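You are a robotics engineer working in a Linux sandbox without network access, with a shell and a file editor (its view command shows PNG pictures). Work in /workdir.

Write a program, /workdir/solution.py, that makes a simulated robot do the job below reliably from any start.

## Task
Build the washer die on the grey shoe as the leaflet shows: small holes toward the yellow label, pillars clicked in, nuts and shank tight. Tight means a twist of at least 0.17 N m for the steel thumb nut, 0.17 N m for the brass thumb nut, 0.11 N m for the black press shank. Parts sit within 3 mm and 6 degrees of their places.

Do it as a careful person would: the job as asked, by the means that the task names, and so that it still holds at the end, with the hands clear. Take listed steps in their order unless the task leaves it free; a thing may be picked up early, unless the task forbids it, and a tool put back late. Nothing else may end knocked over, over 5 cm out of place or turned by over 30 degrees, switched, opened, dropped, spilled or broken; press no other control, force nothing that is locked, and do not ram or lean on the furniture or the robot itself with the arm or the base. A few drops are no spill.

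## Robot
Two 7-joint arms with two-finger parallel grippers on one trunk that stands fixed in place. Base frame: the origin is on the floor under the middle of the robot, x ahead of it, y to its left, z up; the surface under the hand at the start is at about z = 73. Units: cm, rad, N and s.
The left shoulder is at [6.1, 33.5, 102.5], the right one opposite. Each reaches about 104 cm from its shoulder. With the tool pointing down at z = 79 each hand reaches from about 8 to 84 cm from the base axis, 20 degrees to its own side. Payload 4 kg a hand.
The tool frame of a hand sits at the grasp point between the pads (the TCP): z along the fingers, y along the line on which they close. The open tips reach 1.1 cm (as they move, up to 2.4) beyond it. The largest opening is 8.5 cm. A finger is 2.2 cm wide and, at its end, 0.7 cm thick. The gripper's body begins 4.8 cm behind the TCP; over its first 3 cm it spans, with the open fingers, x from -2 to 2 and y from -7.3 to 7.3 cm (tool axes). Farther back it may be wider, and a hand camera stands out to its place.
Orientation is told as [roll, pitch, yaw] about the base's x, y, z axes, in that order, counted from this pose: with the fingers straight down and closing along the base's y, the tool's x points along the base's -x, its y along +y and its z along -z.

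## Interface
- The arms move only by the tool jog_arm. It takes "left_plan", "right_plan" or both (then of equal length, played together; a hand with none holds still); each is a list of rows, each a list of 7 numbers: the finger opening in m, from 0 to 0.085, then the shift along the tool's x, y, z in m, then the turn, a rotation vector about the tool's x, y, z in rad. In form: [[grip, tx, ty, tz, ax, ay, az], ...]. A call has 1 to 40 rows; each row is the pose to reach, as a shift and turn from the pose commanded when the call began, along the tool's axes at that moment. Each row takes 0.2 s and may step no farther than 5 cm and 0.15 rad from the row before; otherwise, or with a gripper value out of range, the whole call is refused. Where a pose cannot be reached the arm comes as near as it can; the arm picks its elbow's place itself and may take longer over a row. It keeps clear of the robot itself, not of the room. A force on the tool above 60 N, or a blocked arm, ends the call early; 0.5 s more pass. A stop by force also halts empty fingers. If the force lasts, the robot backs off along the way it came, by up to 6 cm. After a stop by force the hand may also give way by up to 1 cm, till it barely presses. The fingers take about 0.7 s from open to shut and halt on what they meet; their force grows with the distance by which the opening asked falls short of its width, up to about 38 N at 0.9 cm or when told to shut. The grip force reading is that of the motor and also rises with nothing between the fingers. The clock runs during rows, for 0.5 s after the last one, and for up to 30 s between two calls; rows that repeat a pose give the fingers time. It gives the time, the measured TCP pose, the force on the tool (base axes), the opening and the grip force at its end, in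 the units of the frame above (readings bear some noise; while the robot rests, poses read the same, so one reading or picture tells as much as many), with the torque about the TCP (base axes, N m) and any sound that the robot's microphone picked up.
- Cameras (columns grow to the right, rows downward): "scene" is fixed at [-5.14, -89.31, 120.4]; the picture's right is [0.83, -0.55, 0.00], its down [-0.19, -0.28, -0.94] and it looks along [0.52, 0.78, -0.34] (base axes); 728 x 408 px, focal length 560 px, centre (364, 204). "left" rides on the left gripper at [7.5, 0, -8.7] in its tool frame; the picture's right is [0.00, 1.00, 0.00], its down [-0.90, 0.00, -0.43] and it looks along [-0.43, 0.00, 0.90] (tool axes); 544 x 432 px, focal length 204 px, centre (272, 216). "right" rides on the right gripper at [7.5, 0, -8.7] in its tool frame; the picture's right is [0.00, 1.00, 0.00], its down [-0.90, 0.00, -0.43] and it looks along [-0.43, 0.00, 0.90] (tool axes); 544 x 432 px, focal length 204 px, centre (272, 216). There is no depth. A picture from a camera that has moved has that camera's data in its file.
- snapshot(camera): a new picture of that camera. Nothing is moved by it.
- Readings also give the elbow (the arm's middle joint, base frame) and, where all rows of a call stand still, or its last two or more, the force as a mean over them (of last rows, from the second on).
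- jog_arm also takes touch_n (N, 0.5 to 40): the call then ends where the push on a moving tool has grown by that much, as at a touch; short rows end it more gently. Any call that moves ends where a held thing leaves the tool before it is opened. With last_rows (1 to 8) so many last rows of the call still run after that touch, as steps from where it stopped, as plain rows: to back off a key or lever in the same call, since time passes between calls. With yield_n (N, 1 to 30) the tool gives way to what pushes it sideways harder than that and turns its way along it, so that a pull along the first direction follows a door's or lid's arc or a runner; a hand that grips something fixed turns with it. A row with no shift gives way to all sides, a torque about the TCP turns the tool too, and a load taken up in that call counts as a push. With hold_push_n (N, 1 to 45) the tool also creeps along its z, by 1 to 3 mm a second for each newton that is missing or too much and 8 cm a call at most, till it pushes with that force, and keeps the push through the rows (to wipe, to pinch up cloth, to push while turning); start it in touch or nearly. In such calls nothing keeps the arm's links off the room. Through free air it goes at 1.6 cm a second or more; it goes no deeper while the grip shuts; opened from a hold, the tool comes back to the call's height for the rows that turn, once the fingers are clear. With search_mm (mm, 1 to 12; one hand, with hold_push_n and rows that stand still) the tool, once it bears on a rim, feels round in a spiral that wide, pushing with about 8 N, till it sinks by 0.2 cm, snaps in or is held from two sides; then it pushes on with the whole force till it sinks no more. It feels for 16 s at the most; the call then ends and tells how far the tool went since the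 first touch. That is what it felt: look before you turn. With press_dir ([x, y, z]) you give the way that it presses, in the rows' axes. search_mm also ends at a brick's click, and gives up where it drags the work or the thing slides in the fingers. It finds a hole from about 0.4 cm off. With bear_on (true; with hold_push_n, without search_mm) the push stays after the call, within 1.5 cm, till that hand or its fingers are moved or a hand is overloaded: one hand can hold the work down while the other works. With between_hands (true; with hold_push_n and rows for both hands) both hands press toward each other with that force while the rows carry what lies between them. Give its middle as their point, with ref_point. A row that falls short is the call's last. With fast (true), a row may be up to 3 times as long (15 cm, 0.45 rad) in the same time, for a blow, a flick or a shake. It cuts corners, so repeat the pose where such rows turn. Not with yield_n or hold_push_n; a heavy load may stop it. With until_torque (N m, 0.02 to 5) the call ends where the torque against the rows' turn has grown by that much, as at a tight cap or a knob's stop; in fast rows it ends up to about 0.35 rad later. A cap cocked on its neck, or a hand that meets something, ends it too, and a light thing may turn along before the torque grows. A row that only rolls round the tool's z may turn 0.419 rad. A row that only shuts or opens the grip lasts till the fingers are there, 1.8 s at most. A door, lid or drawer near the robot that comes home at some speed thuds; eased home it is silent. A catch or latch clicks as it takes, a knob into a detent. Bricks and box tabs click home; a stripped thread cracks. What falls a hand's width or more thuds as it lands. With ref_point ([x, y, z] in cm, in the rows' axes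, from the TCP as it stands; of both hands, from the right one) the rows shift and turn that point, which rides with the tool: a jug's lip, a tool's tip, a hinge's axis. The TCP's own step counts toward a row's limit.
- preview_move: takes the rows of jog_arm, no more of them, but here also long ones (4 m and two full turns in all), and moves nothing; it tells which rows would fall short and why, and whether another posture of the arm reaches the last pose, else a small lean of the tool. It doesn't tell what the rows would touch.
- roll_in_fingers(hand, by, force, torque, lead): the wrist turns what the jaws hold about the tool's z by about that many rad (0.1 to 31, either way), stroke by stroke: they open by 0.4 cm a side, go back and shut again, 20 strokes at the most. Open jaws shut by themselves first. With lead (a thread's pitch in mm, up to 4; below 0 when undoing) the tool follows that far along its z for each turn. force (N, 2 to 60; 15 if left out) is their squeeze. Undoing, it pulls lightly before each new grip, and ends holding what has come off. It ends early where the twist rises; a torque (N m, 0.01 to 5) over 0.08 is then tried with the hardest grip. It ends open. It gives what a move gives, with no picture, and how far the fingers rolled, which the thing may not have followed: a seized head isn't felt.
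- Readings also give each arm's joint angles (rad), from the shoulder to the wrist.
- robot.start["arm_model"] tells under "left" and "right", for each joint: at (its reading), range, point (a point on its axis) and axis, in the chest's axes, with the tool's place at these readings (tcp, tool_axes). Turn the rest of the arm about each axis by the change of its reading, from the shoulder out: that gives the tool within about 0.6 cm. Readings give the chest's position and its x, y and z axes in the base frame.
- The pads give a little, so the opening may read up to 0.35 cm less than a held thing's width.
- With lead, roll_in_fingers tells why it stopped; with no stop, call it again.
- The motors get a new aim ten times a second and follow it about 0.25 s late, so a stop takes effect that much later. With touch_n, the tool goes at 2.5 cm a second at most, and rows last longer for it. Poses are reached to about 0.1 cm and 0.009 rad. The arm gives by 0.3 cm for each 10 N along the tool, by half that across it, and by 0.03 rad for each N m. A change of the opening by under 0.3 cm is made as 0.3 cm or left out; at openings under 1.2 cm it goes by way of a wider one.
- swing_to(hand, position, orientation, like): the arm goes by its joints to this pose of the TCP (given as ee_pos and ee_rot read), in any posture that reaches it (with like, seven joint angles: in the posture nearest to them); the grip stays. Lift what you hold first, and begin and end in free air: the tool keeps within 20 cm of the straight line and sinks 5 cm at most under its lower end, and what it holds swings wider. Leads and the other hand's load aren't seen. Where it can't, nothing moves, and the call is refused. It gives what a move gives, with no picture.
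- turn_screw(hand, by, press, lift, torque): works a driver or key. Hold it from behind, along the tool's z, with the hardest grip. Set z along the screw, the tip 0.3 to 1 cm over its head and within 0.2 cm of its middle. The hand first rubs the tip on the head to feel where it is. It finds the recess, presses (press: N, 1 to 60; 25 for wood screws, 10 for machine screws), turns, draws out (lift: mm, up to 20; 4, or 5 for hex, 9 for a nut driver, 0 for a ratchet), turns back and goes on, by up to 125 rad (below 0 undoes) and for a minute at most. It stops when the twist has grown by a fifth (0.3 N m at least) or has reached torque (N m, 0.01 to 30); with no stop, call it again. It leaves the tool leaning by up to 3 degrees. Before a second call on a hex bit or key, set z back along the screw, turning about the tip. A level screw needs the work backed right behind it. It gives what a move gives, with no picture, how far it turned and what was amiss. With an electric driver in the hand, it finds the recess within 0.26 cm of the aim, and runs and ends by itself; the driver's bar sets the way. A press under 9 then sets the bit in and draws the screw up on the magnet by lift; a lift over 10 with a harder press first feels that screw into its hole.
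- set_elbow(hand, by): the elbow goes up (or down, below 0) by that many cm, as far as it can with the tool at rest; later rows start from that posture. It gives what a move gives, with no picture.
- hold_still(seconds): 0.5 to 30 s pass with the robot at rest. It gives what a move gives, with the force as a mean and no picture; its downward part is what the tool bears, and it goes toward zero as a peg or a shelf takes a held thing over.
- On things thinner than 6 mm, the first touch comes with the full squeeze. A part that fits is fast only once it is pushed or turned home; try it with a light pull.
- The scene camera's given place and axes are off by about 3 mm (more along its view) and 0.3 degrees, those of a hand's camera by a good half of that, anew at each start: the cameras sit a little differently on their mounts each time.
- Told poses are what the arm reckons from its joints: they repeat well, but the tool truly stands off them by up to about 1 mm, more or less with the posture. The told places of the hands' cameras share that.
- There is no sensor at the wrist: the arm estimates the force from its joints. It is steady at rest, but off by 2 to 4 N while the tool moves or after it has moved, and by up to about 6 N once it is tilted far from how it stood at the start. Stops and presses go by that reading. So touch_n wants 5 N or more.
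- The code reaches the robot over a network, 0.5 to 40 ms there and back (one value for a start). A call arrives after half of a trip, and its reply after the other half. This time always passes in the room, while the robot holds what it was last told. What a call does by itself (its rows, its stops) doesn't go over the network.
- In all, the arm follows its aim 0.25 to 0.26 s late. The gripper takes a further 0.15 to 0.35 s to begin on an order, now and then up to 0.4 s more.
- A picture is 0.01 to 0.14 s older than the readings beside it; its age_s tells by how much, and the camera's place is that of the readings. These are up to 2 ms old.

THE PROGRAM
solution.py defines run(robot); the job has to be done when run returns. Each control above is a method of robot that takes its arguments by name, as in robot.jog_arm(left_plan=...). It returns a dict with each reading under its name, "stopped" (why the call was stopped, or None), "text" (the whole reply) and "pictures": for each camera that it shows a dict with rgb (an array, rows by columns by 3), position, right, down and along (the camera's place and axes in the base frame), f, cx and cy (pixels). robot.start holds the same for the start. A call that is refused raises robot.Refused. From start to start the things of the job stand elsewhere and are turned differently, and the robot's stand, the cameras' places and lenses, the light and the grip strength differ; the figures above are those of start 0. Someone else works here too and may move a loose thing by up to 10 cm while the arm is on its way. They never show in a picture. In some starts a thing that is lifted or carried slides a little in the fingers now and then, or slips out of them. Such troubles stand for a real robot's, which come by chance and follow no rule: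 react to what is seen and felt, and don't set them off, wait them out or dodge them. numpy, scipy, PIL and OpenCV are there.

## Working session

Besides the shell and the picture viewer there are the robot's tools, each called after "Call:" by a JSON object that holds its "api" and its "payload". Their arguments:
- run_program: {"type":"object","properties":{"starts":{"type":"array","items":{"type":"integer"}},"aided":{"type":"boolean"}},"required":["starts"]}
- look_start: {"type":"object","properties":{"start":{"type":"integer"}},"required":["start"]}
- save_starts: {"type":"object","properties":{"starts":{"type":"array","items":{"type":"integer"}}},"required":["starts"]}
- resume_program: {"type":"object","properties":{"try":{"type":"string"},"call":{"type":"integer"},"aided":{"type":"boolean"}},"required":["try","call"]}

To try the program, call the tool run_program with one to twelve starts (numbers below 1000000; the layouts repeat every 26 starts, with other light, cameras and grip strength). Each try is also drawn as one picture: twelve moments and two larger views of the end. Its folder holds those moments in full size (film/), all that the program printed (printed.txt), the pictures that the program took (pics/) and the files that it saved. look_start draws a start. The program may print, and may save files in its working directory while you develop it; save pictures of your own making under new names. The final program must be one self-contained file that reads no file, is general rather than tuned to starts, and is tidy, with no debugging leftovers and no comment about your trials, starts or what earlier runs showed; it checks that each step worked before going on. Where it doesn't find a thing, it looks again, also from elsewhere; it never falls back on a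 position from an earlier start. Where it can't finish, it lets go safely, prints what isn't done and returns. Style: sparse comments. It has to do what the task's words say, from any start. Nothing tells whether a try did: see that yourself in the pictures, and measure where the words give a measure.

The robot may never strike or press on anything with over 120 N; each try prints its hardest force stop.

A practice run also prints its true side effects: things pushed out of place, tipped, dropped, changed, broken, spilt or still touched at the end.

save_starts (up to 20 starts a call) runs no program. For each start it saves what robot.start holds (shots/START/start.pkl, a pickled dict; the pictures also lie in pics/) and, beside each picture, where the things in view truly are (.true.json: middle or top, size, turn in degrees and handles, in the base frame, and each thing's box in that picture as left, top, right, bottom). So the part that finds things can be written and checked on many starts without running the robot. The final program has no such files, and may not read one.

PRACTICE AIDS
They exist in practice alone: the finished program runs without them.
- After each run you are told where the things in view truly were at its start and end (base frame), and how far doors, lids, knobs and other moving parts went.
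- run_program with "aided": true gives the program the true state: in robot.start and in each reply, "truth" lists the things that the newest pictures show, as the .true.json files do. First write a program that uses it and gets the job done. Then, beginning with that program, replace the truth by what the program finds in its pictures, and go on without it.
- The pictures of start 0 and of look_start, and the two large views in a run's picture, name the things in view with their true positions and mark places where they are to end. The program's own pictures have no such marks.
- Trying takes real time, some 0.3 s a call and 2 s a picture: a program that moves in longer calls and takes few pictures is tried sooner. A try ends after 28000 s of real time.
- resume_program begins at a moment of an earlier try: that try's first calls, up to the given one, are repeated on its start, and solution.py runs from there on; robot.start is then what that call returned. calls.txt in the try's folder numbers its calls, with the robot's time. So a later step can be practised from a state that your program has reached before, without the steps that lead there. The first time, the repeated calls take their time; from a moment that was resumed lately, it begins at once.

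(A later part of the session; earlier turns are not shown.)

```bash
cd /workdir && ls -la . src runs && cat src/a_head.py src/b_solid.py src/c_view.py
```

```text
.:
total 88
drwxr-xr-x  8 agent agent 4096 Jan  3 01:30 .
drwxr-xr-x 22 root  root  4096 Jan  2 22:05 ..
-rw-r--r--  1 agent agent  986 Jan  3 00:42 dv.py
-rw-r--r--  1 agent agent 2254 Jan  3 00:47 exp1.py
-rw-r--r--  1 agent agent 2203 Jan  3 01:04 exp2.py
-rw-r--r--  1 agent agent  292 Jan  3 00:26 geo.py
-rw-r--r--  1 agent agent 1179 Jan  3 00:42 kin0.py
-rw-r--r--  1 agent agent 1324 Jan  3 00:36 lib0.py
-rw-r--r--  1 agent agent 2629 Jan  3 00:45 m1.py
-rw-r--r--  1 agent agent 3178 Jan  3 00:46 m2.py
-rw-r--r--  1 agent agent 2807 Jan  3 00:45 meas.py
-rw-r--r--  1 agent agent  592 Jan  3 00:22 mont.py
-rw-r--r--  1 agent agent  276 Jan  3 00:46 mount0.pkl
drwxr-xr-x  2 agent agent 4096 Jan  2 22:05 pics
drwxr-xr-x 20 agent agent 4096 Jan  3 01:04 runs
drwxr-xr-x 15 agent agent 4096 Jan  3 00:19 shots
-rw-r--r--  1 agent agent 2203 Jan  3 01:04 solution.py
drwxr-xr-x  2 agent agent 4096 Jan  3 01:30 src
drwxr-xr-x  3 agent agent 4096 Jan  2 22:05 start0
-rw-r--r--  1 agent agent 1516 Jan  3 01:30 t1.py
drwxr-xr-x  2 agent agent 4096 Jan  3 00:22 v

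runs:
total 80
drwxr-xr-x 20 agent agent 4096 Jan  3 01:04 .
drwxr-xr-x  8 agent agent 4096 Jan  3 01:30 ..
drwxr-xr-x  3 agent agent 4096 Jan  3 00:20 002_start1
drwxr-xr-x  4 agent agent 4096 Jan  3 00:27 003_start0
drwxr-xr-x  4 agent agent 4096 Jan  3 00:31 004_start0
drwxr-xr-x  4 agent agent 4096 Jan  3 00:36 005_start0
drwxr-xr-x  4 agent agent 4096 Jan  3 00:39 006_start1
drwxr-xr-x  4 agent agent 4096 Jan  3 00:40 006_start10
drwxr-xr-x  4 agent agent 4096 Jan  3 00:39 006_start11
drwxr-xr-x  4 agent agent 4096 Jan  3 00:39 006_start12
drwxr-xr-x  4 agent agent 4096 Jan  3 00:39 006_start2
drwxr-xr-x  4 agent agent 4096 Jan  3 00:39 006_start3
drwxr-xr-x  4 agent agent 4096 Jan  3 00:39 006_start4
drwxr-xr-x  4 agent agent 4096 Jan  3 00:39 006_start5
drwxr-xr-x  4 agent agent 4096 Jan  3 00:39 006_start6
drwxr-xr-x  4 agent agent 4096 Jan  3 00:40 006_start7
drwxr-xr-x  4 agent agent 4096 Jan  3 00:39 006_start8
drwxr-xr-x  4 agent agent 4096 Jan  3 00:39 006_start9
drwxr-xr-x  4 agent agent 4096 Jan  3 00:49 007_start0
drwxr-xr-x  4 agent agent 4096 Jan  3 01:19 008_start0

src:
total 56
drwxr-xr-x 2 agent agent 4096 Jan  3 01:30 .
drwxr-xr-x 8 agent agent 4096 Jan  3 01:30 ..
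-rw-r--r-- 1 agent agent  829 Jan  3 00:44 a_head.py
-rw-r--r-- 1 agent agent 3628 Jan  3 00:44 b_solid.py
-rw-r--r-- 1 agent agent 3301 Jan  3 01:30 c_view.py
-rw-r--r-- 1 agent agent 8110 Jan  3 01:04 d_arm.py
-rw-r--r-- 1 agent agent 4850 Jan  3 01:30 e_kinds.py
-rw-r--r-- 1 agent agent 4539 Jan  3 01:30 f_fit.py
-rw-r--r-- 1 agent agent 4218 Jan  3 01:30 g_find.py
-rw-r--r-- 1 agent agent  872 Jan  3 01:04 z_dbg.py
"""Builds the washer die on the grey shoe.

Things are found by fitting the edges of solid models to hand-camera pictures.
Units are cm, rad and N, in the base frame unless a name says otherwise.
"""
import itertools

import cv2
import numpy as np
from scipy import ndimage
from scipy.spatial.transform import Rotation

PI = np.pi
UP = np.array([0.0, 0.0, 1.0])
TABLE = 73.0


def vec(*v):
    return np.array(v, float)


def unit(v):
    return v / (np.linalg.norm(v, axis=-1, keepdims=True) + 1e-12)


def wrap(a):
    return (a + PI) % (2 * PI) - PI


def turn(v):
    return Rotation.from_rotvec(v).as_matrix()


def rot_z(a):
    c, s = np.cos(a), np.sin(a)
    return np.array([[c, -s, 0], [s, c, 0], [0, 0, 1.0]])


def rot_y(a):
    c, s = np.cos(a), np.sin(a)
    return np.array([[c, 0, s], [0, 1.0, 0], [-s, 0, c]])


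# ---------------------------------------------------------------- solid models

class Solid:
    """Boxes (x0, x1, y0, y1, z0, z1) and upright rods less bores (x, y, r, z0, z1)."""

    def __init__(self, boxes=(), rods=(), bores=(), pitch=0.25):
        self.boxes = np.array(boxes, float).reshape(-1, 6)
        self.rods = np.array(rods, float).reshape(-1, 5)
        self.bores = np.array(bores, float).reshape(-1, 5)
        self.pitch = pitch
        points, tangents = [], []
        for x, y, r, z0, z1 in np.vstack([self.rods, self.bores]):
            a = np.linspace(0, 2 * PI, max(12, int(2 * PI * round(r, 1) / pitch)), endpoint=False)
            for z in (z0, z1):
                points.append(np.c_[x + r * np.cos(a), y + r * np.sin(a), z + 0 * a])
                tangents.append(np.c_[-np.sin(a), np.cos(a), 0 * a])
        for box in self.boxes.reshape(-1, 3, 2):
            for k in range(3):
                n = max(1, int(round(box[k, 1] - box[k, 0]) / (2 * pitch)))
                for u, v in itertools.product(box[k - 1], box[k - 2]):
                    p = np.zeros((n, 3))
                    p[:, k] = box[k, 0] + (np.arange(n) + 0.5) / n * (box[k, 1] - box[k, 0])
                    p[:, k - 1], p[:, k - 2] = u, v
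                    points.append(p)
                    tangents.append(np.tile(np.eye(3)[k], (n, 1)))
        self.points, self.tangents = np.vstack(points), np.vstack(tangents)
        self.middle = (self.points.min(0) + self.points.max(0)) / 2
        self.radius = np.linalg.norm(self.points - self.middle, axis=1).max()

    def distance(self, p, hollow=True):
        """Signed distance of points from the surface."""
        def combine(*parts):
            outside = np.sqrt(sum(np.maximum(q, 0) ** 2 for q in parts))
            return outside + np.minimum(np.maximum.reduce(parts), 0)

        def rod(cx, cy, r, z0, z1):
            return combine(np.hypot(x - cx, y - cy) - r, np.maximum(z0 - z, z - z1))

        x, y, z = p[..., 0], p[..., 1], p[..., 2]
        d = np.full(x.shape, 1e3)
        for x0, x1, y0, y1, z0, z1 in self.boxes:
            d = np.minimum(d, combine(np.maximum(x0 - x, x - x1), np.maximum(y0 - y, y - y1),
                                      np.maximum(z0 - z, z - z1)))
        for r in self.rods:
            d = np.minimum(d, rod(*r))
        if hollow:
            for cx, cy, r, z0, z1 in self.bores:
                d = np.maximum(d, -rod(cx, cy, r, z0 - 0.1, z1 + 0.1))
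        return d

    def all_edges(self, eye):
        points, tangents = [self.points], [self.tangents]
        for x, y, r, z0, z1 in self.rods:
            d = np.hypot(eye[0] - x, eye[1] - y)
            a, b = np.arctan2(eye[1] - y, eye[0] - x), np.arccos(min(1.0, r / max(d, 1e-6)))
            slant = d / np.hypot(d, eye[2] - z1)
            n = int(round(z1 - z0, 1) * round(slant, 1) / self.pitch)
            z = z0 + (np.arange(n) + 0.5) / max(n, 1) * (z1 - z0)
            for t in (a - b, a + b):
                points.append(np.c_[x + r * np.cos(t) + 0 * z, y + r * np.sin(t) + 0 * z, z])
                tangents.append(np.tile(UP, (n, 1)))
        return np.vstack(points), np.vstack(tangents)

    def hides(self, p, eye, steps=(0.12, 0.25, 0.45, 0.7, 1.0, 1.4, 1.9, 2.5, 3.2, 4.2)):
        rays = p[:, None] + unit(eye - p)[:, None] * np.array(steps)[:, None]
        return self.distance(rays).min(1) < -0.02

    def edges(self, eye):
        """Points and tangents of the edges that are seen from a place in the model's frame."""
        p, t = self.all_edges(eye)
        seen = ~self.hides(p, eye)
        return p[seen], t[seen]


# ---------------------------------------------------------------- pictures

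EDGE_FLOOR = 4.0


def edge_directions(image, floor):
    """Per pixel the doubled angle of the colour gradient, as a vector that saturates at length 1."""
    gx, gy = (cv2.Sobel(image, cv2.CV_32F, *d, scale=0.125) for d in ((1, 0), (0, 1)))
    mean = np.full((1, 3), 1 / 3, np.float32)
    xx, yy, xy = (cv2.transform(g, mean) for g in (gx * gx, gy * gy, gx * gy))
    total = xx + yy + np.float32(floor ** 2)
    return cv2.merge([(xx - yy) / total, 2 * xy / total])


class View:
    """A picture with its camera; mount holds the camera's corrections (shift, turn)."""

    def __init__(self, picture, mount, blind=None):
        self.rgb = np.asarray(picture['rgb'])
        self.told_eye = np.array(picture['position'], float)
        axes = np.array([picture[k] for k in ('right', 'down', 'along')], float).T
        self.told_axes = Rotation.from_matrix(axes).as_matrix()
        self.f = picture['f']
        self.centre = vec(picture['cx'], picture['cy']) - 0.5
        self.mount = mount
        self.usable = np.zeros(self.rgb.shape[:2], np.uint8)
        self.usable[3:-3, 3:-3] = 1
        if blind is not None:
            self.usable[blind] = 0
        self.image = cv2.GaussianBlur(self.rgb.astype(np.float32), (0, 0), 0.6)
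        self._field = None
        self.update()

    def field(self):
        if self._field is None:
            self._field = edge_directions(self.image, EDGE_FLOOR)
        return self._field

    def update(self):
        self.eye = self.told_eye + self.told_axes @ self.mount[:3]
        self.axes = self.told_axes @ turn(self.mount[3:])

    def project(self, p):
        c = (p - self.eye) @ self.axes
        return self.centre + self.f * c[..., :2] / np.maximum(c[..., 2:], 0.5)

    def shows(self, p):
        return sample(self.usable, self.project(p), cv2.INTER_NEAREST) > 0

    def edge_offsets(self, p, t, reach):
        """Looks across model edges: image normals, offsets to the picture's edges, strengths."""
        uv = self.project(p)
        along = unit(self.project(p + 0.02 * t) - uv)
        normal = np.c_[-along[:, 1], along[:, 0]]
        s = np.arange(-reach - 1, reach + 1.01, 0.5)
        line = uv[:, None] + normal[:, None] * s[:, None]
        colours = sum(sample(self.image, line + k * along[:, None]) for k in (-1.0, 0.0, 1.0)) / 3
        slope = np.sqrt(((colours[:, 2:] - colours[:, :-2]) ** 2).mean(-1))
        s, mid = s[2:-2], slope[:, 1:-1]
        peak = (mid >= slope[:, :-2]) & (mid > slope[:, 2:])
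        worth = peak * mid / (mid + 12) * np.exp(-0.5 * (s / (0.7 * reach)) ** 2)
        k = worth.argmax(1)
        rows = np.arange(len(p))
        a, b, c = slope[rows, k], slope[rows, k + 1], slope[rows, k + 2]
        offset = s[k] + 0.25 * np.clip((a - c) / (a - 2 * b + c - 1e-6), -1, 1)
        return normal, offset, peak[rows, k] * b * b / (b * b + 25)


def sample(image, uv, mode=cv2.INTER_LINEAR):
    flat = np.ascontiguousarray(uv, np.float32).reshape(-1, 2)
    n = len(flat)
    padded = np.zeros((n // 1024 + 1, 1024, 2), np.float32)
    padded.reshape(-1, 2)[:n] = flat
    out = cv2.remap(image, padded, None, mode)
    return out.reshape((-1,) + image.shape[2:])[:n].reshape(uv.shape[:-1] + image.shape[2:])
```

```bash
cd /workdir && cat src/d_arm.py src/e_kinds.py
```

```text
# ---------------------------------------------------------------- arms

DOWN = np.diag([-1.0, 1.0, -1.0])
CAMERA = vec(7.5, 0, -8.7)
OPEN = 8.5


def tool_axes(yaw, lean=0.0):
    """Fingers down, leaning toward the heading yaw by lean; the camera trails the heading."""
    return rot_z(yaw) @ rot_y(-lean) @ DOWN


def tip_length(width):
    return float(np.interp(width, [0, 1.2, 2.4, 4, 5.4, 7, 8.5], [2.4, 2.43, 2.38, 2.25, 2.01, 1.62, 1.08]))


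class Kinematics:
    def __init__(self, start, side):
        model = start['arm_model'][side]
        chest, axes = np.array(start['chest position'], float), np.array(start['chest axes'], float).T
        self.at, self.range = np.array(model['at']), np.array(model['range'])
        self.points = np.array(model['point']) @ axes.T + chest
        self.axes = unit(np.array(model['axis']) @ axes.T)
        self.tcp = axes @ np.array(model['tcp']) + chest
        self.tool = Rotation.from_matrix(axes @ np.array(model['tool_axes']).T).as_matrix()
        self.sign = 1 if side == 'left' else -1
        tcp, self.upright_tool, points, axes = self.forward(np.zeros(7))
        self.senses = np.sign(axes.sum(1))
        self.shoulder = vec(*points[0, :2], points[1, 2])
        self.upper, self.fore, self.wrist = np.diff([*points[[1, 3, 5], 2], tcp[2]])

    def forward(self, q):
        R, t, points, axes = np.eye(3), np.zeros(3), [], []
        for r, p, a in zip(turn(self.axes * (q - self.at)[:, None]), self.points, self.axes):
            points.append(R @ p + t)
            axes.append(R @ a)
            t, R = t + R @ (p - r @ p), R @ r
        return R @ self.tcp + t, R @ self.tool, np.array(points), np.array(axes)

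    def polish(self, q, p, R):
        for _ in range(4):
            tcp, tool, points, axes = self.forward(q)
            J = np.vstack([np.cross(axes, tcp - points).T / 30, axes.T])
            error = np.r_[(p - tcp) / 30, Rotation.from_matrix(R @ tool.T).as_rotvec()]
            q = q + J.T @ np.linalg.solve(J @ J.T + 1e-4 * np.eye(6), error)
        return q

    def posture(self, p, R, near=None):
        """The most comfortable joint angles for a pose and their cost; None if out of reach."""
        line = p - self.wrist * R[:, 2] - self.shoulder
        d = np.linalg.norm(line)
        if not 30 < d < 71.3:
            return None, np.inf
        line = line / d
        foot = (self.upper ** 2 - self.fore ** 2 + d * d) / (2 * d)
        up = unit(UP - line * line[2])
        out = np.cross(up, line) * self.sign
        best = None, np.inf
        for swivel in (0.4, 0.1, 0.7, 1.0, -0.2, 1.3):
            elbow = foot * line + np.sqrt(self.upper ** 2 - foot ** 2) * (np.cos(swivel) * up + np.sin(swivel) * out)
            angles, frame = [], np.eye(3)
            for link in (elbow, d * line - elbow, R[:, 2]):
                x, y, z = unit(link) @ frame
                angles += [np.arctan2(y, x), np.arccos(np.clip(z, -1, 1))]
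                frame = frame @ rot_z(angles[-2]) @ rot_y(angles[-1])
            rest = frame.T @ R @ self.upright_tool.T
            angles = np.array(angles + [np.arctan2(rest[1, 0], rest[0, 0])])
            for flip in (0, 1):
                q = wrap((angles + flip * vec(0, 0, 0, 0, PI, -2 * angles[5], PI)) * self.senses)
                room = np.minimum(q - self.range[:, 0], self.range[:, 1] - q)
                if room.min() < 0.12 or abs(q[5]) < 0.25 or q[1] < 0.12 or elbow[2] < -5:
                    continue
                cost = (swivel - 0.4) ** 2 + (np.maximum(0.5 - room, 0) ** 2).sum() * 6
                cost += max(0, d - 68) * 0.15 + max(0, abs(q[4]) - 1.6) + max(0, 0.5 - abs(q[5]))
                if near is not None:
                    cost += 0.05 * np.abs(q - near).sum()
                if cost < best[1]:
                    best = q, cost
            if best[1] < 0.05:
                break
        return best


class Arm:
    """One arm. aim and aim_axes follow the commanded pose, pos and axes the measured one."""

    def __init__(self, robot, side):
        self.robot, self.side = robot, side
        self.kin = Kinematics(robot.start, side)
        self.mount = np.zeros(6)
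        self.grip = OPEN
        self.read(robot.start)
        self.sync()

    def read(self, reply):
        def get(key):
            return np.array(reply[f'{self.side}_{key}'], float)
        self.pos, self.force, self.joints = get('ee_pos'), get('force'), get('joint angles')
        self.axes = Rotation.from_euler('xyz', get('ee_rot')).as_matrix() @ DOWN
        self.width, self.squeeze = float(get('width')), float(get('finger_force'))
        self.stopped, self.text = reply['stopped'], reply['text']

    def sync(self):
        self.aim, self.aim_axes = self.pos.copy(), self.axes.copy()

    def call(self, name, **args):
        self.read(getattr(self.robot, name)(**args))
        trace(self, name, args)  #DBG

    def move(self, p=None, R=None, grip=None, step=3.0, rest=0, **options):
        """Straight move; True if it arrived."""
        p = self.aim if p is None else np.array(p, float)
        R = self.aim_axes if R is None else R
        self.grip = self.grip if grip is None else float(np.clip(grip, 0, OPEN))
        shift = (p - self.aim) @ self.aim_axes
        spin = Rotation.from_matrix(self.aim_axes.T @ R).as_rotvec()
        n = int(min(40 - rest, np.ceil(max(np.linalg.norm(shift) / step, np.linalg.norm(spin) / 0.1, 0.1))))
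        rows = [[self.grip / 100, *(np.r_[shift / 100, spin] * k / n).tolist()] for k in range(1, n + 1)]
        self.call('jog_arm', **{self.side + '_plan': rows + rows[-1:] * rest}, **options)
        if 'hold_push_n' in options or (np.linalg.norm(self.pos - p) > 0.6 and not self.stopped):
            self.sync()
            return False
        if self.stopped:
            share = np.clip((self.pos - self.aim) @ (p - self.aim) / max(shift @ shift, 1e-6), 0, 1)
            self.aim, self.aim_axes = self.aim + share * (p - self.aim), self.aim_axes @ turn(spin * share)
            if np.linalg.norm(self.pos - self.aim) > 0.4:
                self.sync()
            return False
        self.aim, self.aim_axes = p, R
        return True

    def shift(self, by, **options):
        return self.move(self.aim + by, **options)

    def fingers(self, width):
        self.move(grip=width, rest=1)

    def swing(self, p, R, q):
        rpy = Rotation.from_matrix(R @ DOWN).as_euler('xyz')
        try:
            self.call('swing_to', hand=self.side, position=p.tolist(), orientation=rpy.tolist(), like=q.tolist())
        except self.robot.Refused as refusal:
            log('swing refused', p, refusal)  #DBG
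            return False
        if self.stopped or np.linalg.norm(self.pos - p) > 0.6:
            self.sync()
            return False
        self.aim, self.aim_axes = p.copy(), R
        return True

    def travel(self, p, R, slack=1.0):
        """Goes by the joints, in as many legs as keep the tool near the straight line."""
        p = np.array(p, float)
        q = self.kin.posture(p, R, self.joints)[0]
        if q is None:
            return False
        legs = self.legs(self.aim, self.joints, p, R, self.kin.polish(q, p, R), slack, 3)
        return all(self.swing(*leg) for leg in legs)

    def legs(self, p0, q0, p1, R1, q1, slack, depth):
        tcp, tool = self.kin.forward((q0 + q1) / 2)[:2]
        middle = (p0 + p1) / 2
        off = tcp - middle
        if depth == 0 or (off[2] > -slack and np.linalg.norm(off) < 4 * slack):
            return [(p1, R1, q1)]
        q = self.kin.polish((q0 + q1) / 2, middle, tool)
        return (self.legs(p0, q0, middle, tool, q, slack, depth - 1)
                + self.legs(middle, q, p1, R1, q1, slack, depth - 1))

    def press(self, force, search=0, rows=3, way=-UP):
        options = {'search_mm': search} if search else {}
        self.move(rest=rows - 1, hold_push_n=force, press_dir=(way @ self.aim_axes).tolist(), **options)

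    def roll(self, by, **options):
        self.call('roll_in_fingers', hand=self.side, by=by, **options)
        self.grip = self.width
        self.sync()


# ---------------------------------------------------------------- the things

class Kind:
    """hold is the height over the part's foot at which the finger tips take it from above."""

    def __init__(self, name, solid, colour, count=1, hold=None, two_ended=False):
        self.name, self.solid, self.colour, self.count = name, solid, colour, count
        self.hold, self.two_ended = hold, two_ended
        self.round = len(solid.boxes) == 0
        self.height = solid.rods[:, 4].max() if self.round else solid.boxes[0, 5]

    def width(self, low, high):
        if not self.round:
            return 2 * self.solid.boxes[0, 3]
        return 2 * max(r for _, _, r, z0, z1 in self.solid.rods if z1 > low and z0 < high)


def turned(*steps, bore=0):
    """A turned part from (radius, top) steps."""
    tops = [0] + [top for _, top in steps]
    rods = [(0, 0, r, z0, z1) for (r, z1), z0 in zip(steps, tops)]
    return Solid(rods=rods, bores=[(0, 0, bore, 0, tops[-1])] if bore else (), pitch=0.2)


def plate(length, thick, holes, rods=()):
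    return Solid([(-length / 2, length / 2, -2.7, 2.7, 0, thick)], rods, [(*h, 0, thick) for h in holes])


def pair(x, *rest):
    return [(x, 0, *rest), (-x, 0, *rest)]


STUD_X, PILLAR_X, LARGE_Y, SMALL_Y = 4.0, 8.0, 0.9, -1.4
RACK_Y, RACK_TOP = 8.82, 2.7

SHOE = Kind('shoe', Solid([(-10.5, 10.5, -4.5, 4.5, 0, 2.2), (10.5, 12.85, -1.15, 1.15, 0, 0.5),
                           (-12.85, -10.5, -1.15, 1.15, 0, 0.5)],
                          pair(STUD_X, 0.39, 2.2, 5.2) + pair(11.7, 0.45, 0.5, 1.0),
                          pair(PILLAR_X, 0.85, 0.6, 2.2)), 'grey')
BOARD = Kind('board', Solid([(-13.5, 13.5, -11, 11, 0, 0.9), (-12.15, 12.15, 7.06, 10.58, 0.9, RACK_TOP)],
                            [(x, 2.55, 0.73, 0.9, RACK_TOP) for x in (-10, -4)],
                            [(x, RACK_Y, r, 0.9, RACK_TOP) for x, r in
                             ((-10.5, 0.85), (-5.5, 0.85), (-0.5, 0.62), (4.5, 0.93), (10, 0.62))], 0.35), 'wood')
DIE = Kind('die plate', plate(10.4, 1.2, pair(STUD_X, 0.44) + [(0, LARGE_Y, 1.28), (0, SMALL_Y, 0.85)]),
           'grey', hold=0.2)
STRIPPER = Kind('stripper plate', plate(10.4, 1.0, pair(STUD_X, 0.44) + [(0, LARGE_Y, 0.98), (0, SMALL_Y, 0.49)]),
                'blue', hold=0.2)
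SPACER = Kind('spacer plate', plate(10.4, 0.8, pair(STUD_X, 0.44) + [(0, LARGE_Y, 1.3), (0, -1.46, 0.85)]),
              'green', hold=0.18)
HOLDER = Kind('punch plate', plate(20, 1.2, pair(PILLAR_X, 1.19) + [(0, LARGE_Y, 0.93), (0, SMALL_Y, 0.63)],
                                   pair(STUD_X, 0.39, 1.2, 4.2)), 'grey', hold=0.2)
TOP = Kind('top plate', plate(20, 1.2, pair(PILLAR_X, 1.19) + pair(STUD_X, 0.44) + [(0, 0, 0.62)]), 'red', hold=0.2)
LARGE_RING = Kind('large die ring', turned((1.25, 1.2), bore=0.89), 'black', hold=0.6, two_ended=True)
SMALL_RING = Kind('small die ring', turned((0.8, 1.2), bore=0.4), 'black', hold=0.6, two_ended=True)
STEEL_NUT = Kind('steel thumb nut', turned((1.2, 1.4), bore=0.44), 'grey', 2, 0.3, True)
BRASS_NUT = Kind('brass thumb nut', turned((1.2, 1.4), bore=0.44), 'yellow', 2, 0.3, True)
PILLAR = Kind('guide pillar', turned((0.8, 10)), 'grey', 2, 7.0, True)
SPRING = Kind('die spring', turned(*[(1.27, z) for z in (0.8, 1.6, 2.4, 3.2, 3.9)], bore=0.92), 'yellow', 2, 1.4, True)
BUSH = Kind('guide bush', turned((1.48, 0.45), (1.14, 3.93), bore=0.85), 'yellow', 2, 1.6)
LARGE_PUNCH = Kind('large punch', turned((0.9, 4.45), (1.2, 4.85)), 'grey', hold=3.2)
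SMALL_PUNCH = Kind('small punch', turned((0.4, 2.0), (0.6, 4.45), (0.75, 4.85)), 'grey', hold=3.2)
SHANK = Kind('press shank', turned((0.5, 0.9), (1.2, 2.25), (1.2, 5.2)), 'black', hold=3.0)

PLATES = (DIE, STRIPPER, SPACER, HOLDER, TOP)
ROUNDS = (LARGE_RING, SMALL_RING, STEEL_NUT, BRASS_NUT, SPRING, BUSH, LARGE_PUNCH, SMALL_PUNCH, SHANK, PILLAR)


class Thing:
    """A kind at a pose: R holds its axes as columns, t is the middle of its foot."""

    def __init__(self, kind, R, t):
        self.kind, self.solid, self.R, self.t = kind, kind.solid, np.array(R), np.array(t, float)
        self.score = 0.0

    def world(self, p):
        return p @ self.R.T + self.t

    def local(self, p):
        return (p - self.t) @ self.R

    def distance(self, p, hollow=True):
        return self.solid.distance(self.local(p), hollow)

    def copy(self, kind=None):
        return Thing(kind or self.kind, self.R, self.t)

    @property
    def middle(self):
        return self.world(self.solid.middle)

    @property
    def yaw(self):
        return np.arctan2(self.R[1, 0], self.R[0, 0])

    @property
    def tilt(self):
        return np.arccos(np.clip(self.R[2, 2], -1, 1))

    def __repr__(self):  #DBG
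        return f'<{self.kind.name} {self.middle.round(2)} tilt {np.degrees(self.tilt):.0f} yaw {np.degrees(self.yaw):.1f} s {self.score:.2f}>'  #DBG
```

```bash
cd /workdir && cat src/f_fit.py src/g_find.py src/z_dbg.py dv.py t1.py mont.py exp2.py
```

```text
# ---------------------------------------------------------------- fitting

def nearest_views(views, p, count):
    seeing = [v for v in views if v.shows(p[None])[0]]
    return sorted(seeing, key=lambda v: np.linalg.norm(v.eye - p))[:count]


def seen_edges(thing, view, others=()):
    p, t = thing.solid.edges(thing.local(view.eye))
    p, t = thing.world(p), t @ thing.R.T
    keep = view.shows(p)
    way = unit(view.eye - thing.middle)
    for other in others:
        off = other.middle - thing.middle
        if np.linalg.norm(off - way * max(0, off @ way)) < thing.solid.radius + other.solid.radius:
            keep[keep] = ~other.solid.hides(other.local(p[keep]), other.local(view.eye))
    return p[keep], t[keep]


def edge_rows(view, p, t, reach):
    """Per edge point: the change of its picture offset per cm of shift, the offset, the weight."""
    normal, offset, strength = view.edge_offsets(p, t, reach)
    c = (p - view.eye) @ view.axes
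    rate = np.c_[normal, -(normal * c[:, :2]).sum(1) / c[:, 2]] * view.f / c[:, 2:]
    return rate @ view.axes.T, offset, strength


def robust_step(J, r, w, prior, moved, scale):
    step = np.zeros(J.shape[1])
    for _ in range(4):
        weights = w / (1 + ((r - J @ step) / scale) ** 2)
        step = np.linalg.solve(J.T @ (J * weights[:, None]) + np.diag(prior ** -2.0),
                               J.T @ (weights * r) - moved / prior ** 2)
    return step


def fit(thing, views, others=(), reaches=(3, 2, 1.5), shift=(1, 1, 0.3), spin=(0.003, 0.003, 1), frame=np.eye(3)):
    """Moves the thing onto the pictures' edges; shift and spin say how freely, in frame's axes."""
    prior, moved = np.r_[shift, spin], np.zeros(6)
    for reach in reaches:
        middle, rows = thing.middle, []
        for view in views:
            p, t = seen_edges(thing, view, others)
            if len(p) > 3:
                rate, offset, strength = edge_rows(view, p, t, reach)
                rows.append(np.c_[rate @ frame, np.cross(p - middle, rate) @ frame, offset, strength])
        if not rows:
            break
        rows = np.vstack(rows)
        step = robust_step(rows[:, :6], rows[:, 6], rows[:, 7], prior, moved, 0.3 * reach)
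        moved += step
        thing.R = turn(frame @ step[3:]) @ thing.R
        thing.t = middle + frame @ step[:3] - thing.R @ thing.solid.middle
    return thing


def agreement(thing, views, others=()):
    """From 0 to 1: how much of the thing's outline lies on picture edges that run its way."""
    total = count = 0.0
    for view in views:
        p, t = seen_edges(thing, view, others)
        if len(p) > 3:
            uv = view.project(p)
            d = view.project(p + 0.02 * t) - uv
            length = np.hypot(*d.T) + 1e-9
            field = sample(view.field(), uv)
            match = (field[:, 0] * (d[:, 1] ** 2 - d[:, 0] ** 2) - field[:, 1] * 2 * d[:, 0] * d[:, 1]) / length ** 2
            total, count = total + (match * length).sum(), count + length.sum()
    return total / count if count else 0.0


def calibrate(things, views, mounts):
    """Fits the cameras' mounts together with things that lie flat on the table."""
    n = 3 * len(things)
    prior = np.r_[np.ones(n), np.tile([0.2, 0.2, 0.25, 0.004, 0.004, 0.004], len(mounts))]
    for reach in (3, 2.5, 2, 1.5):
        blocks = []
        for view, (i, thing) in itertools.product(views, enumerate(things)):
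            if np.linalg.norm(view.eye - thing.middle) > 40:
                continue
            p, t = seen_edges(thing, view)
            if len(p) < 10:
                continue
            rate, offset, strength = edge_rows(view, p, t, reach)
            block = np.zeros((len(p), len(prior) + 2))
            block[:, 3 * i:3 * i + 3] = np.c_[rate[:, :2], np.cross(p - thing.t, rate)[:, 2]]
            k = n + 6 * [m is view.mount for m in mounts].index(True)
            block[:, k:k + 6] = -np.c_[rate @ view.told_axes, np.cross(p - view.eye, rate) @ view.axes]
            block[:, -2:] = np.c_[offset, strength * 0.2]
            blocks.append(block)
        rows = np.vstack(blocks)
        step = robust_step(rows[:, :-2], rows[:, -2], rows[:, -1], prior, np.r_[np.zeros(n), np.ravel(mounts)],
                           0.3 * reach)
        for thing, (x, y, a) in zip(things, step[:n].reshape(-1, 3)):
            thing.t, thing.R = thing.t + (x, y, 0), rot_z(a) @ thing.R
        for mount, change in zip(mounts, step[n:].reshape(-1, 6)):
            mount += change
        for view in views:
            view.update()


# ---------------------------------------------------------------- finding

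CELL = 0.125


class Plan:
    """The pictures' edges, laid together on level planes over a rectangle of the table."""

    def __init__(self, views, low, high):
        self.views, self.low = views, np.array(low, float)
        self.size = np.ceil((np.array(high) - low) / CELL / 2).astype(int) * 2
        self.planes = {}

    def plane(self, z):
        if z not in self.planes:
            total = np.zeros((*self.size[::-1], 2), np.float32)
            weight = np.full(self.size[::-1], 0.03, np.float32)
            for v in self.views:
                h = v.eye[2] - z
                i0, i1 = (np.clip((v.eye[:2] + s * h - self.low) / CELL, 0, self.size).astype(int) for s in (-1, 1))
                if (i1 - i0).min() < 4:
                    continue
                corner = vec(*(self.low + i0 * CELL), z) - v.eye
                K = np.array([[v.f, 0, v.centre[0]], [0, v.f, v.centre[1]], [0, 0, 1]])
                H = K @ v.axes.T @ np.c_[[CELL, 0, 0], [0, CELL, 0], corner]
                image, usable = (cv2.warpPerspective(a, H, (i1 - i0).tolist(), flags=mode | cv2.WARP_INVERSE_MAP)
                                 for a, mode in ((v.image, cv2.INTER_LINEAR), (v.usable, cv2.INTER_NEAREST)))
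                x, y = (corner[k] + np.arange(i1[k] - i0[k]) * CELL for k in (0, 1))
                w = np.outer(np.exp(-2.5 * (y / h) ** 2), np.exp(-2.5 * (x / h) ** 2)).astype(np.float32) * usable
                window = np.s_[i0[1]:i1[1], i0[0]:i1[0]]
                total[window] += edge_directions(image, EDGE_FLOOR * min(1.0, CELL * v.f / h)) * w[..., None]
                weight[window] += w
            self.planes[z] = total / weight[..., None]
        return self.planes[z]

    def matches(self, kind, attitudes, supports, count):
        """The best places for a kind's outline as seen from above."""
        solid = kind.solid
        scale = 1 if solid.radius < 2 or len(attitudes) == 1 else 2
        cell = CELL * scale
        half = int(solid.radius / cell) + 3
        best = np.full(self.size[::-1] // scale, -1.0, np.float32)
        which, poses = np.zeros(best.shape, int), []
        for R in attitudes:
            p, t = solid.edges(500 * R[2])
            p, t = (p - solid.middle) @ R.T, t @ R.T
            heights = ((solid.points - solid.middle) @ R.T)[:, 2]
            level = kind.height - solid.middle[2] if not kind.round else heights.max() * abs(R[2, 2])
            near = np.abs(p[:, 2] - level) < (1.3 if abs(R[2, 2]) < 0.5 else 0.25)
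            p, t = p[near], t[near]
            weights = np.c_[t[:, 1] ** 2 - t[:, 0] ** 2, -2 * t[:, 0] * t[:, 1]] / (t[:, :2] ** 2).sum()
            kernel = np.zeros((2 * half + 1, 2 * half + 1, 2), np.float32)
            i = np.round(p[:, :2] / cell).astype(int) + half
            np.add.at(kernel, (i[:, 1], i[:, 0]), weights)
            kernel = cv2.GaussianBlur(kernel, (0, 0), 0.5)
            for support in supports:
                z = support - heights.min()
                field = self.plane(round(round((z + level - TABLE - 1.25) / 0.9) * 0.9 + TABLE + 1.25, 2))
                if scale > 1:
                    field = cv2.resize(field, None, fx=0.5, fy=0.5, interpolation=cv2.INTER_AREA)
                score = sum(cv2.filter2D(field[..., k], -1, kernel[..., k], borderType=cv2.BORDER_CONSTANT)
                            for k in (0, 1))
                which[score > best] = len(poses)
                best = np.maximum(best, score)
                poses.append((R, z))
        peaks = np.argwhere((best == ndimage.maximum_filter(best, int(2.0 / cell))) & (best > 0.1))
        found = []
        for j, i in sorted(peaks, key=lambda k: -best[k[0], k[1]])[:count]:
            R, z = poses[which[j, i]]
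            middle = vec(*(self.low + (vec(i, j) + (scale - 1) / 4) * cell), z)
            found.append(Thing(kind, R, middle - R @ solid.middle))
            found[-1].score = best[j, i]
        return found


def flat(step, span=PI):
    return [rot_z(a) for a in np.arange(0, span - 1e-6, np.radians(step))]


def lying(kind):
    return [R @ rot_y(PI / 2) for R in flat(15, PI if kind.two_ended else 2 * PI)]


import os, pickle, time
np.set_printoptions(precision=2, suppress=True, linewidth=170)
_LOG = open('log.txt', 'w') if os.path.basename(os.path.dirname(os.getcwd())) == 'runs' else None
def log(*a):
    print(*[round(float(x), 2) if isinstance(x, (float, np.floating)) else x for x in a], file=_LOG, flush=True)
_N = [0]
def trace(arm, name, args):
    _N[0] += 1
    extra = [l for l in arm.text.split('\n') if not l.startswith(('left_', 'right_', 'chest', 'time', 'left j', 'right j'))]
    log(f'    #{_N[0]}', arm.side[0], name[:5], {k: v for k, v in args.items() if k in ('touch_n', 'hold_push_n', 'search_mm', 'by', 'torque', 'lead')} or '', arm.pos, 'F', arm.force, 'w', arm.width, arm.squeeze, ' | '.join(extra).replace('the force on the tool changed by as much as was asked; the commanded pose now lies on the row\'s line, as far along as the tool got', 'touch'))
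import numpy as np, cv2, pickle, json
def load(s):
    return pickle.load(open('runs/005_start0/survey.pkl' if s==0 else f'runs/006_start{s}/survey.pkl','rb'))
def truth(s):
    return json.load(open(f'shots/{s}/pics/000_scene.true.json'))['things']
def proj(p,X):
    d=X-np.array(p['position']); z=d@np.array(p['along'])
    return p['cx']+p['f']*(d@np.array(p['right']))/z, p['cy']+p['f']*(d@np.array(p['down']))/z, z
def mosaic(D,z=73.5,res=0.125):
    xs=np.arange(100,22,-res); ys=np.arange(60,-66,-res)
    X=np.stack(np.broadcast_arrays(xs[:,None],ys[None,:],z),-1)
    best=np.full(X.shape[:2],1e9); out=np.zeros(X.shape[:2]+(3,),np.uint8)
    for d in D:
        p=d['pic']; u,v,w=proj(p,X)
        c=np.hypot(*(X[...,:2]-np.array(p['position'])[:2]).transpose(2,0,1))
        ok=(w>0)&(u>0)&(u<543)&(v>0)&(v<240)&(c<best)
        im=cv2.remap(p['rgb'],u.astype(np.float32),v.astype(np.float32),cv2.INTER_CUBIC)
        out[ok]=im[ok]; best[ok]=c[ok]
    return out[...,::-1]
import sys
for f in ['a_head','b_solid','c_view','e_kinds','f_fit','g_find','z_dbg']: exec(open(f'/workdir/src/{f}.py').read())
from dv import load,truth
def blind():
    b=np.zeros((432,544),bool); b[240:,:205]=1; b[240:,340:]=1; b[345:]=1; return b
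NM={'steel die plate':DIE,'small die ring':SMALL_RING,'large die ring':LARGE_RING,'blue stripper plate':STRIPPER,'long punch plate':HOLDER,'green spacer plate':SPACER,'red top plate':TOP,'small round punch':SMALL_PUNCH,'large round punch':LARGE_PUNCH,'yellow die spring':SPRING,'brass guide bush':BUSH,'steel thumb nut':STEEL_NUT,'brass thumb nut':BRASS_NUT,'guide pillar':PILLAR}
if __name__=='__main__':
  for s in map(int,sys.argv[1:]):
    M={'left':np.zeros(6),'right':np.zeros(6)}; V=[View(d['pic'],M[d['side']],blind()) for d in load(s)]
    T=truth(s); t0=time.time(); P=Plan(V,(24,-64),(100,60)); print('START',s)
    for k,att,sup in [(SHOE,flat(3),[73]),(BOARD,flat(3,2*PI),[73]),(DIE,flat(5),[73]),(TOP,flat(3),[73])]+[(k,[np.eye(3)],[73,73.9]) for k in (LARGE_RING,SMALL_RING,STEEL_NUT,SPRING,BUSH,LARGE_PUNCH,SMALL_PUNCH)]+[(SHANK,lying(SHANK),[73,73.9]),(SPRING,lying(SPRING),[73,73.9])]:
        c=P.matches(k,att,sup,7 if k.round else 4)
        def nm(x):
            m=[t['name'].split()[0][:3]+t['name'].split()[-1][:3] for t in T if np.linalg.norm(x.middle[:2]-t['centre'][:2])<.6]
            return m[0] if m else '%d,%d'%tuple(x.middle[:2])
        print('  ',k.name,' '.join(f'{nm(x)}:{x.score:.2f}' for x in c),f'[{time.time()-t0:.1f}s]')
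import sys, cv2, numpy as np
def mont(ims, cols, out, s=1):
    ims=[cv2.imread(i) if isinstance(i,str) else i for i in ims]
    h=max(i.shape[0] for i in ims); w=max(i.shape[1] for i in ims)
    rows=(len(ims)+cols-1)//cols
    M=np.zeros((rows*h,cols*w,3),np.uint8)
    for k,i in enumerate(ims):
        M[k//cols*h:k//cols*h+i.shape[0],k%cols*w:k%cols*w+i.shape[1]]=i
    if s!=1: M=cv2.resize(M,None,fx=s,fy=s,interpolation=cv2.INTER_CUBIC if s>1 else cv2.INTER_AREA)
    cv2.imwrite(out,M)
if __name__=='__main__':
    mont(sys.argv[4:],int(sys.argv[2]),sys.argv[1],float(sys.argv[3]))
for f in ['a_head','d_arm','z_dbg']: exec(open(f'/workdir/src/{f}.py').read())
def run(robot):
    L=Arm(robot,'left'); R=Arm(robot,'right'); d=PI/180
    S=vec(57.2,-1,75.2)
    def at(x,y,z): return S+rot_z(-PI/2)@vec(x,y,z)
    def go(A,p,yaw,lean=0,h=94):
        if A.aim[2]<h-1: A.move(vec(*A.aim[:2],h))
        assert A.travel(vec(*p[:2],h),tool_axes(yaw,lean)),(p,yaw)
    def pick(A,n,p,yaw,w,over,h=94):
        log('PICK',n); A.fingers(w+1.5); go(A,p,yaw,h=h); z=p[2]+over+tip_length(w)
        A.move(vec(*p[:2],z+2)); A.move(vec(*p[:2],z),touch_n=6); A.fingers(0); A.shift(UP*2,step=1); return z-p[2]
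    def put(A,n,p,yaw,off,first,w,h=94,free=False):
        log('PUT',n,'seat z',p[2]+off,'first',p[2]+off+first); go(A,p,yaw,h=h); A.move(vec(*p[:2],p[2]+off+first+.4),rest=1)
        A.move(vec(*p[:2],p[2]+off-.2),touch_n=6,step=.25)
        if A.pos[2]>p[2]+off+.2:
            A.press(10,search=4)
            if A.pos[2]>p[2]+off+.2 and not free: A.move(vec(*A.aim[:2],p[2]+off-.2),touch_n=8,step=.25)
    def leave(A,w):
        A.fingers(w+.8); A.shift(UP*6); robot.snapshot(camera=A.side); _N[0]+=1
    def park(A): go(A,vec(35,40*A.kin.sign,0),A.kin.sign*1.0,h=98)
    park(R)
    o=pick(L,'die',vec(31.6,13.8,73),159*d+PI,5.4,.15); put(L,'die',at(0,0,0),PI/2,o,3,5.4); leave(L,5.4); park(L)
    o=pick(R,'Lring',vec(65.62,-40.96,73.9),-1,2.5,.65); put(R,'Lring',at(0,.9,.6),-PI/2,o,.6,2.5); leave(R,2.5)
    o=pick(R,'Sring',vec(70.13,-50.43,73),-1,1.6,.65); put(R,'Sring',at(0,-1.4,.6),-PI/2,o,.6,1.6); leave(R,1.6); park(R)
    o=pick(L,'blue',vec(56.42,26.66,73),85*d+PI,5.4,.15); put(L,'blue',at(0,0,1.2),PI/2,o,1.8,5.4); leave(L,5.4); park(L)
    o=pick(R,'nut',vec(51.92,-19.18,73.9),-1,2.4,.3); put(R,'nut',at(4,0,2.2),-PI/2,o,.8,2.4,free=True)
    R.roll(25,lead=1.5,torque=.25); R.roll(25,lead=1.5,torque=.25); leave(R,2.4)
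    o=pick(R,'pillar',vec(70,-20,73.9),-PI/2,1.6,7.0,h=97); put(R,'pillar',at(8,0,-1.8),-PI/2,o,1.8,1.6,h=97); R.press(20,rows=10); R.press(40,rows=10); leave(R,1.6)
    o=pick(R,'pillar',vec(70,-25,73.9),-PI/2,1.6,7.0,h=97); put(R,'pillar',at(-8,0,-1.8),-PI/2,o,1.8,1.6,h=97); R.press(20,rows=10); R.press(40,rows=10); leave(R,1.6)
    park(R)
```

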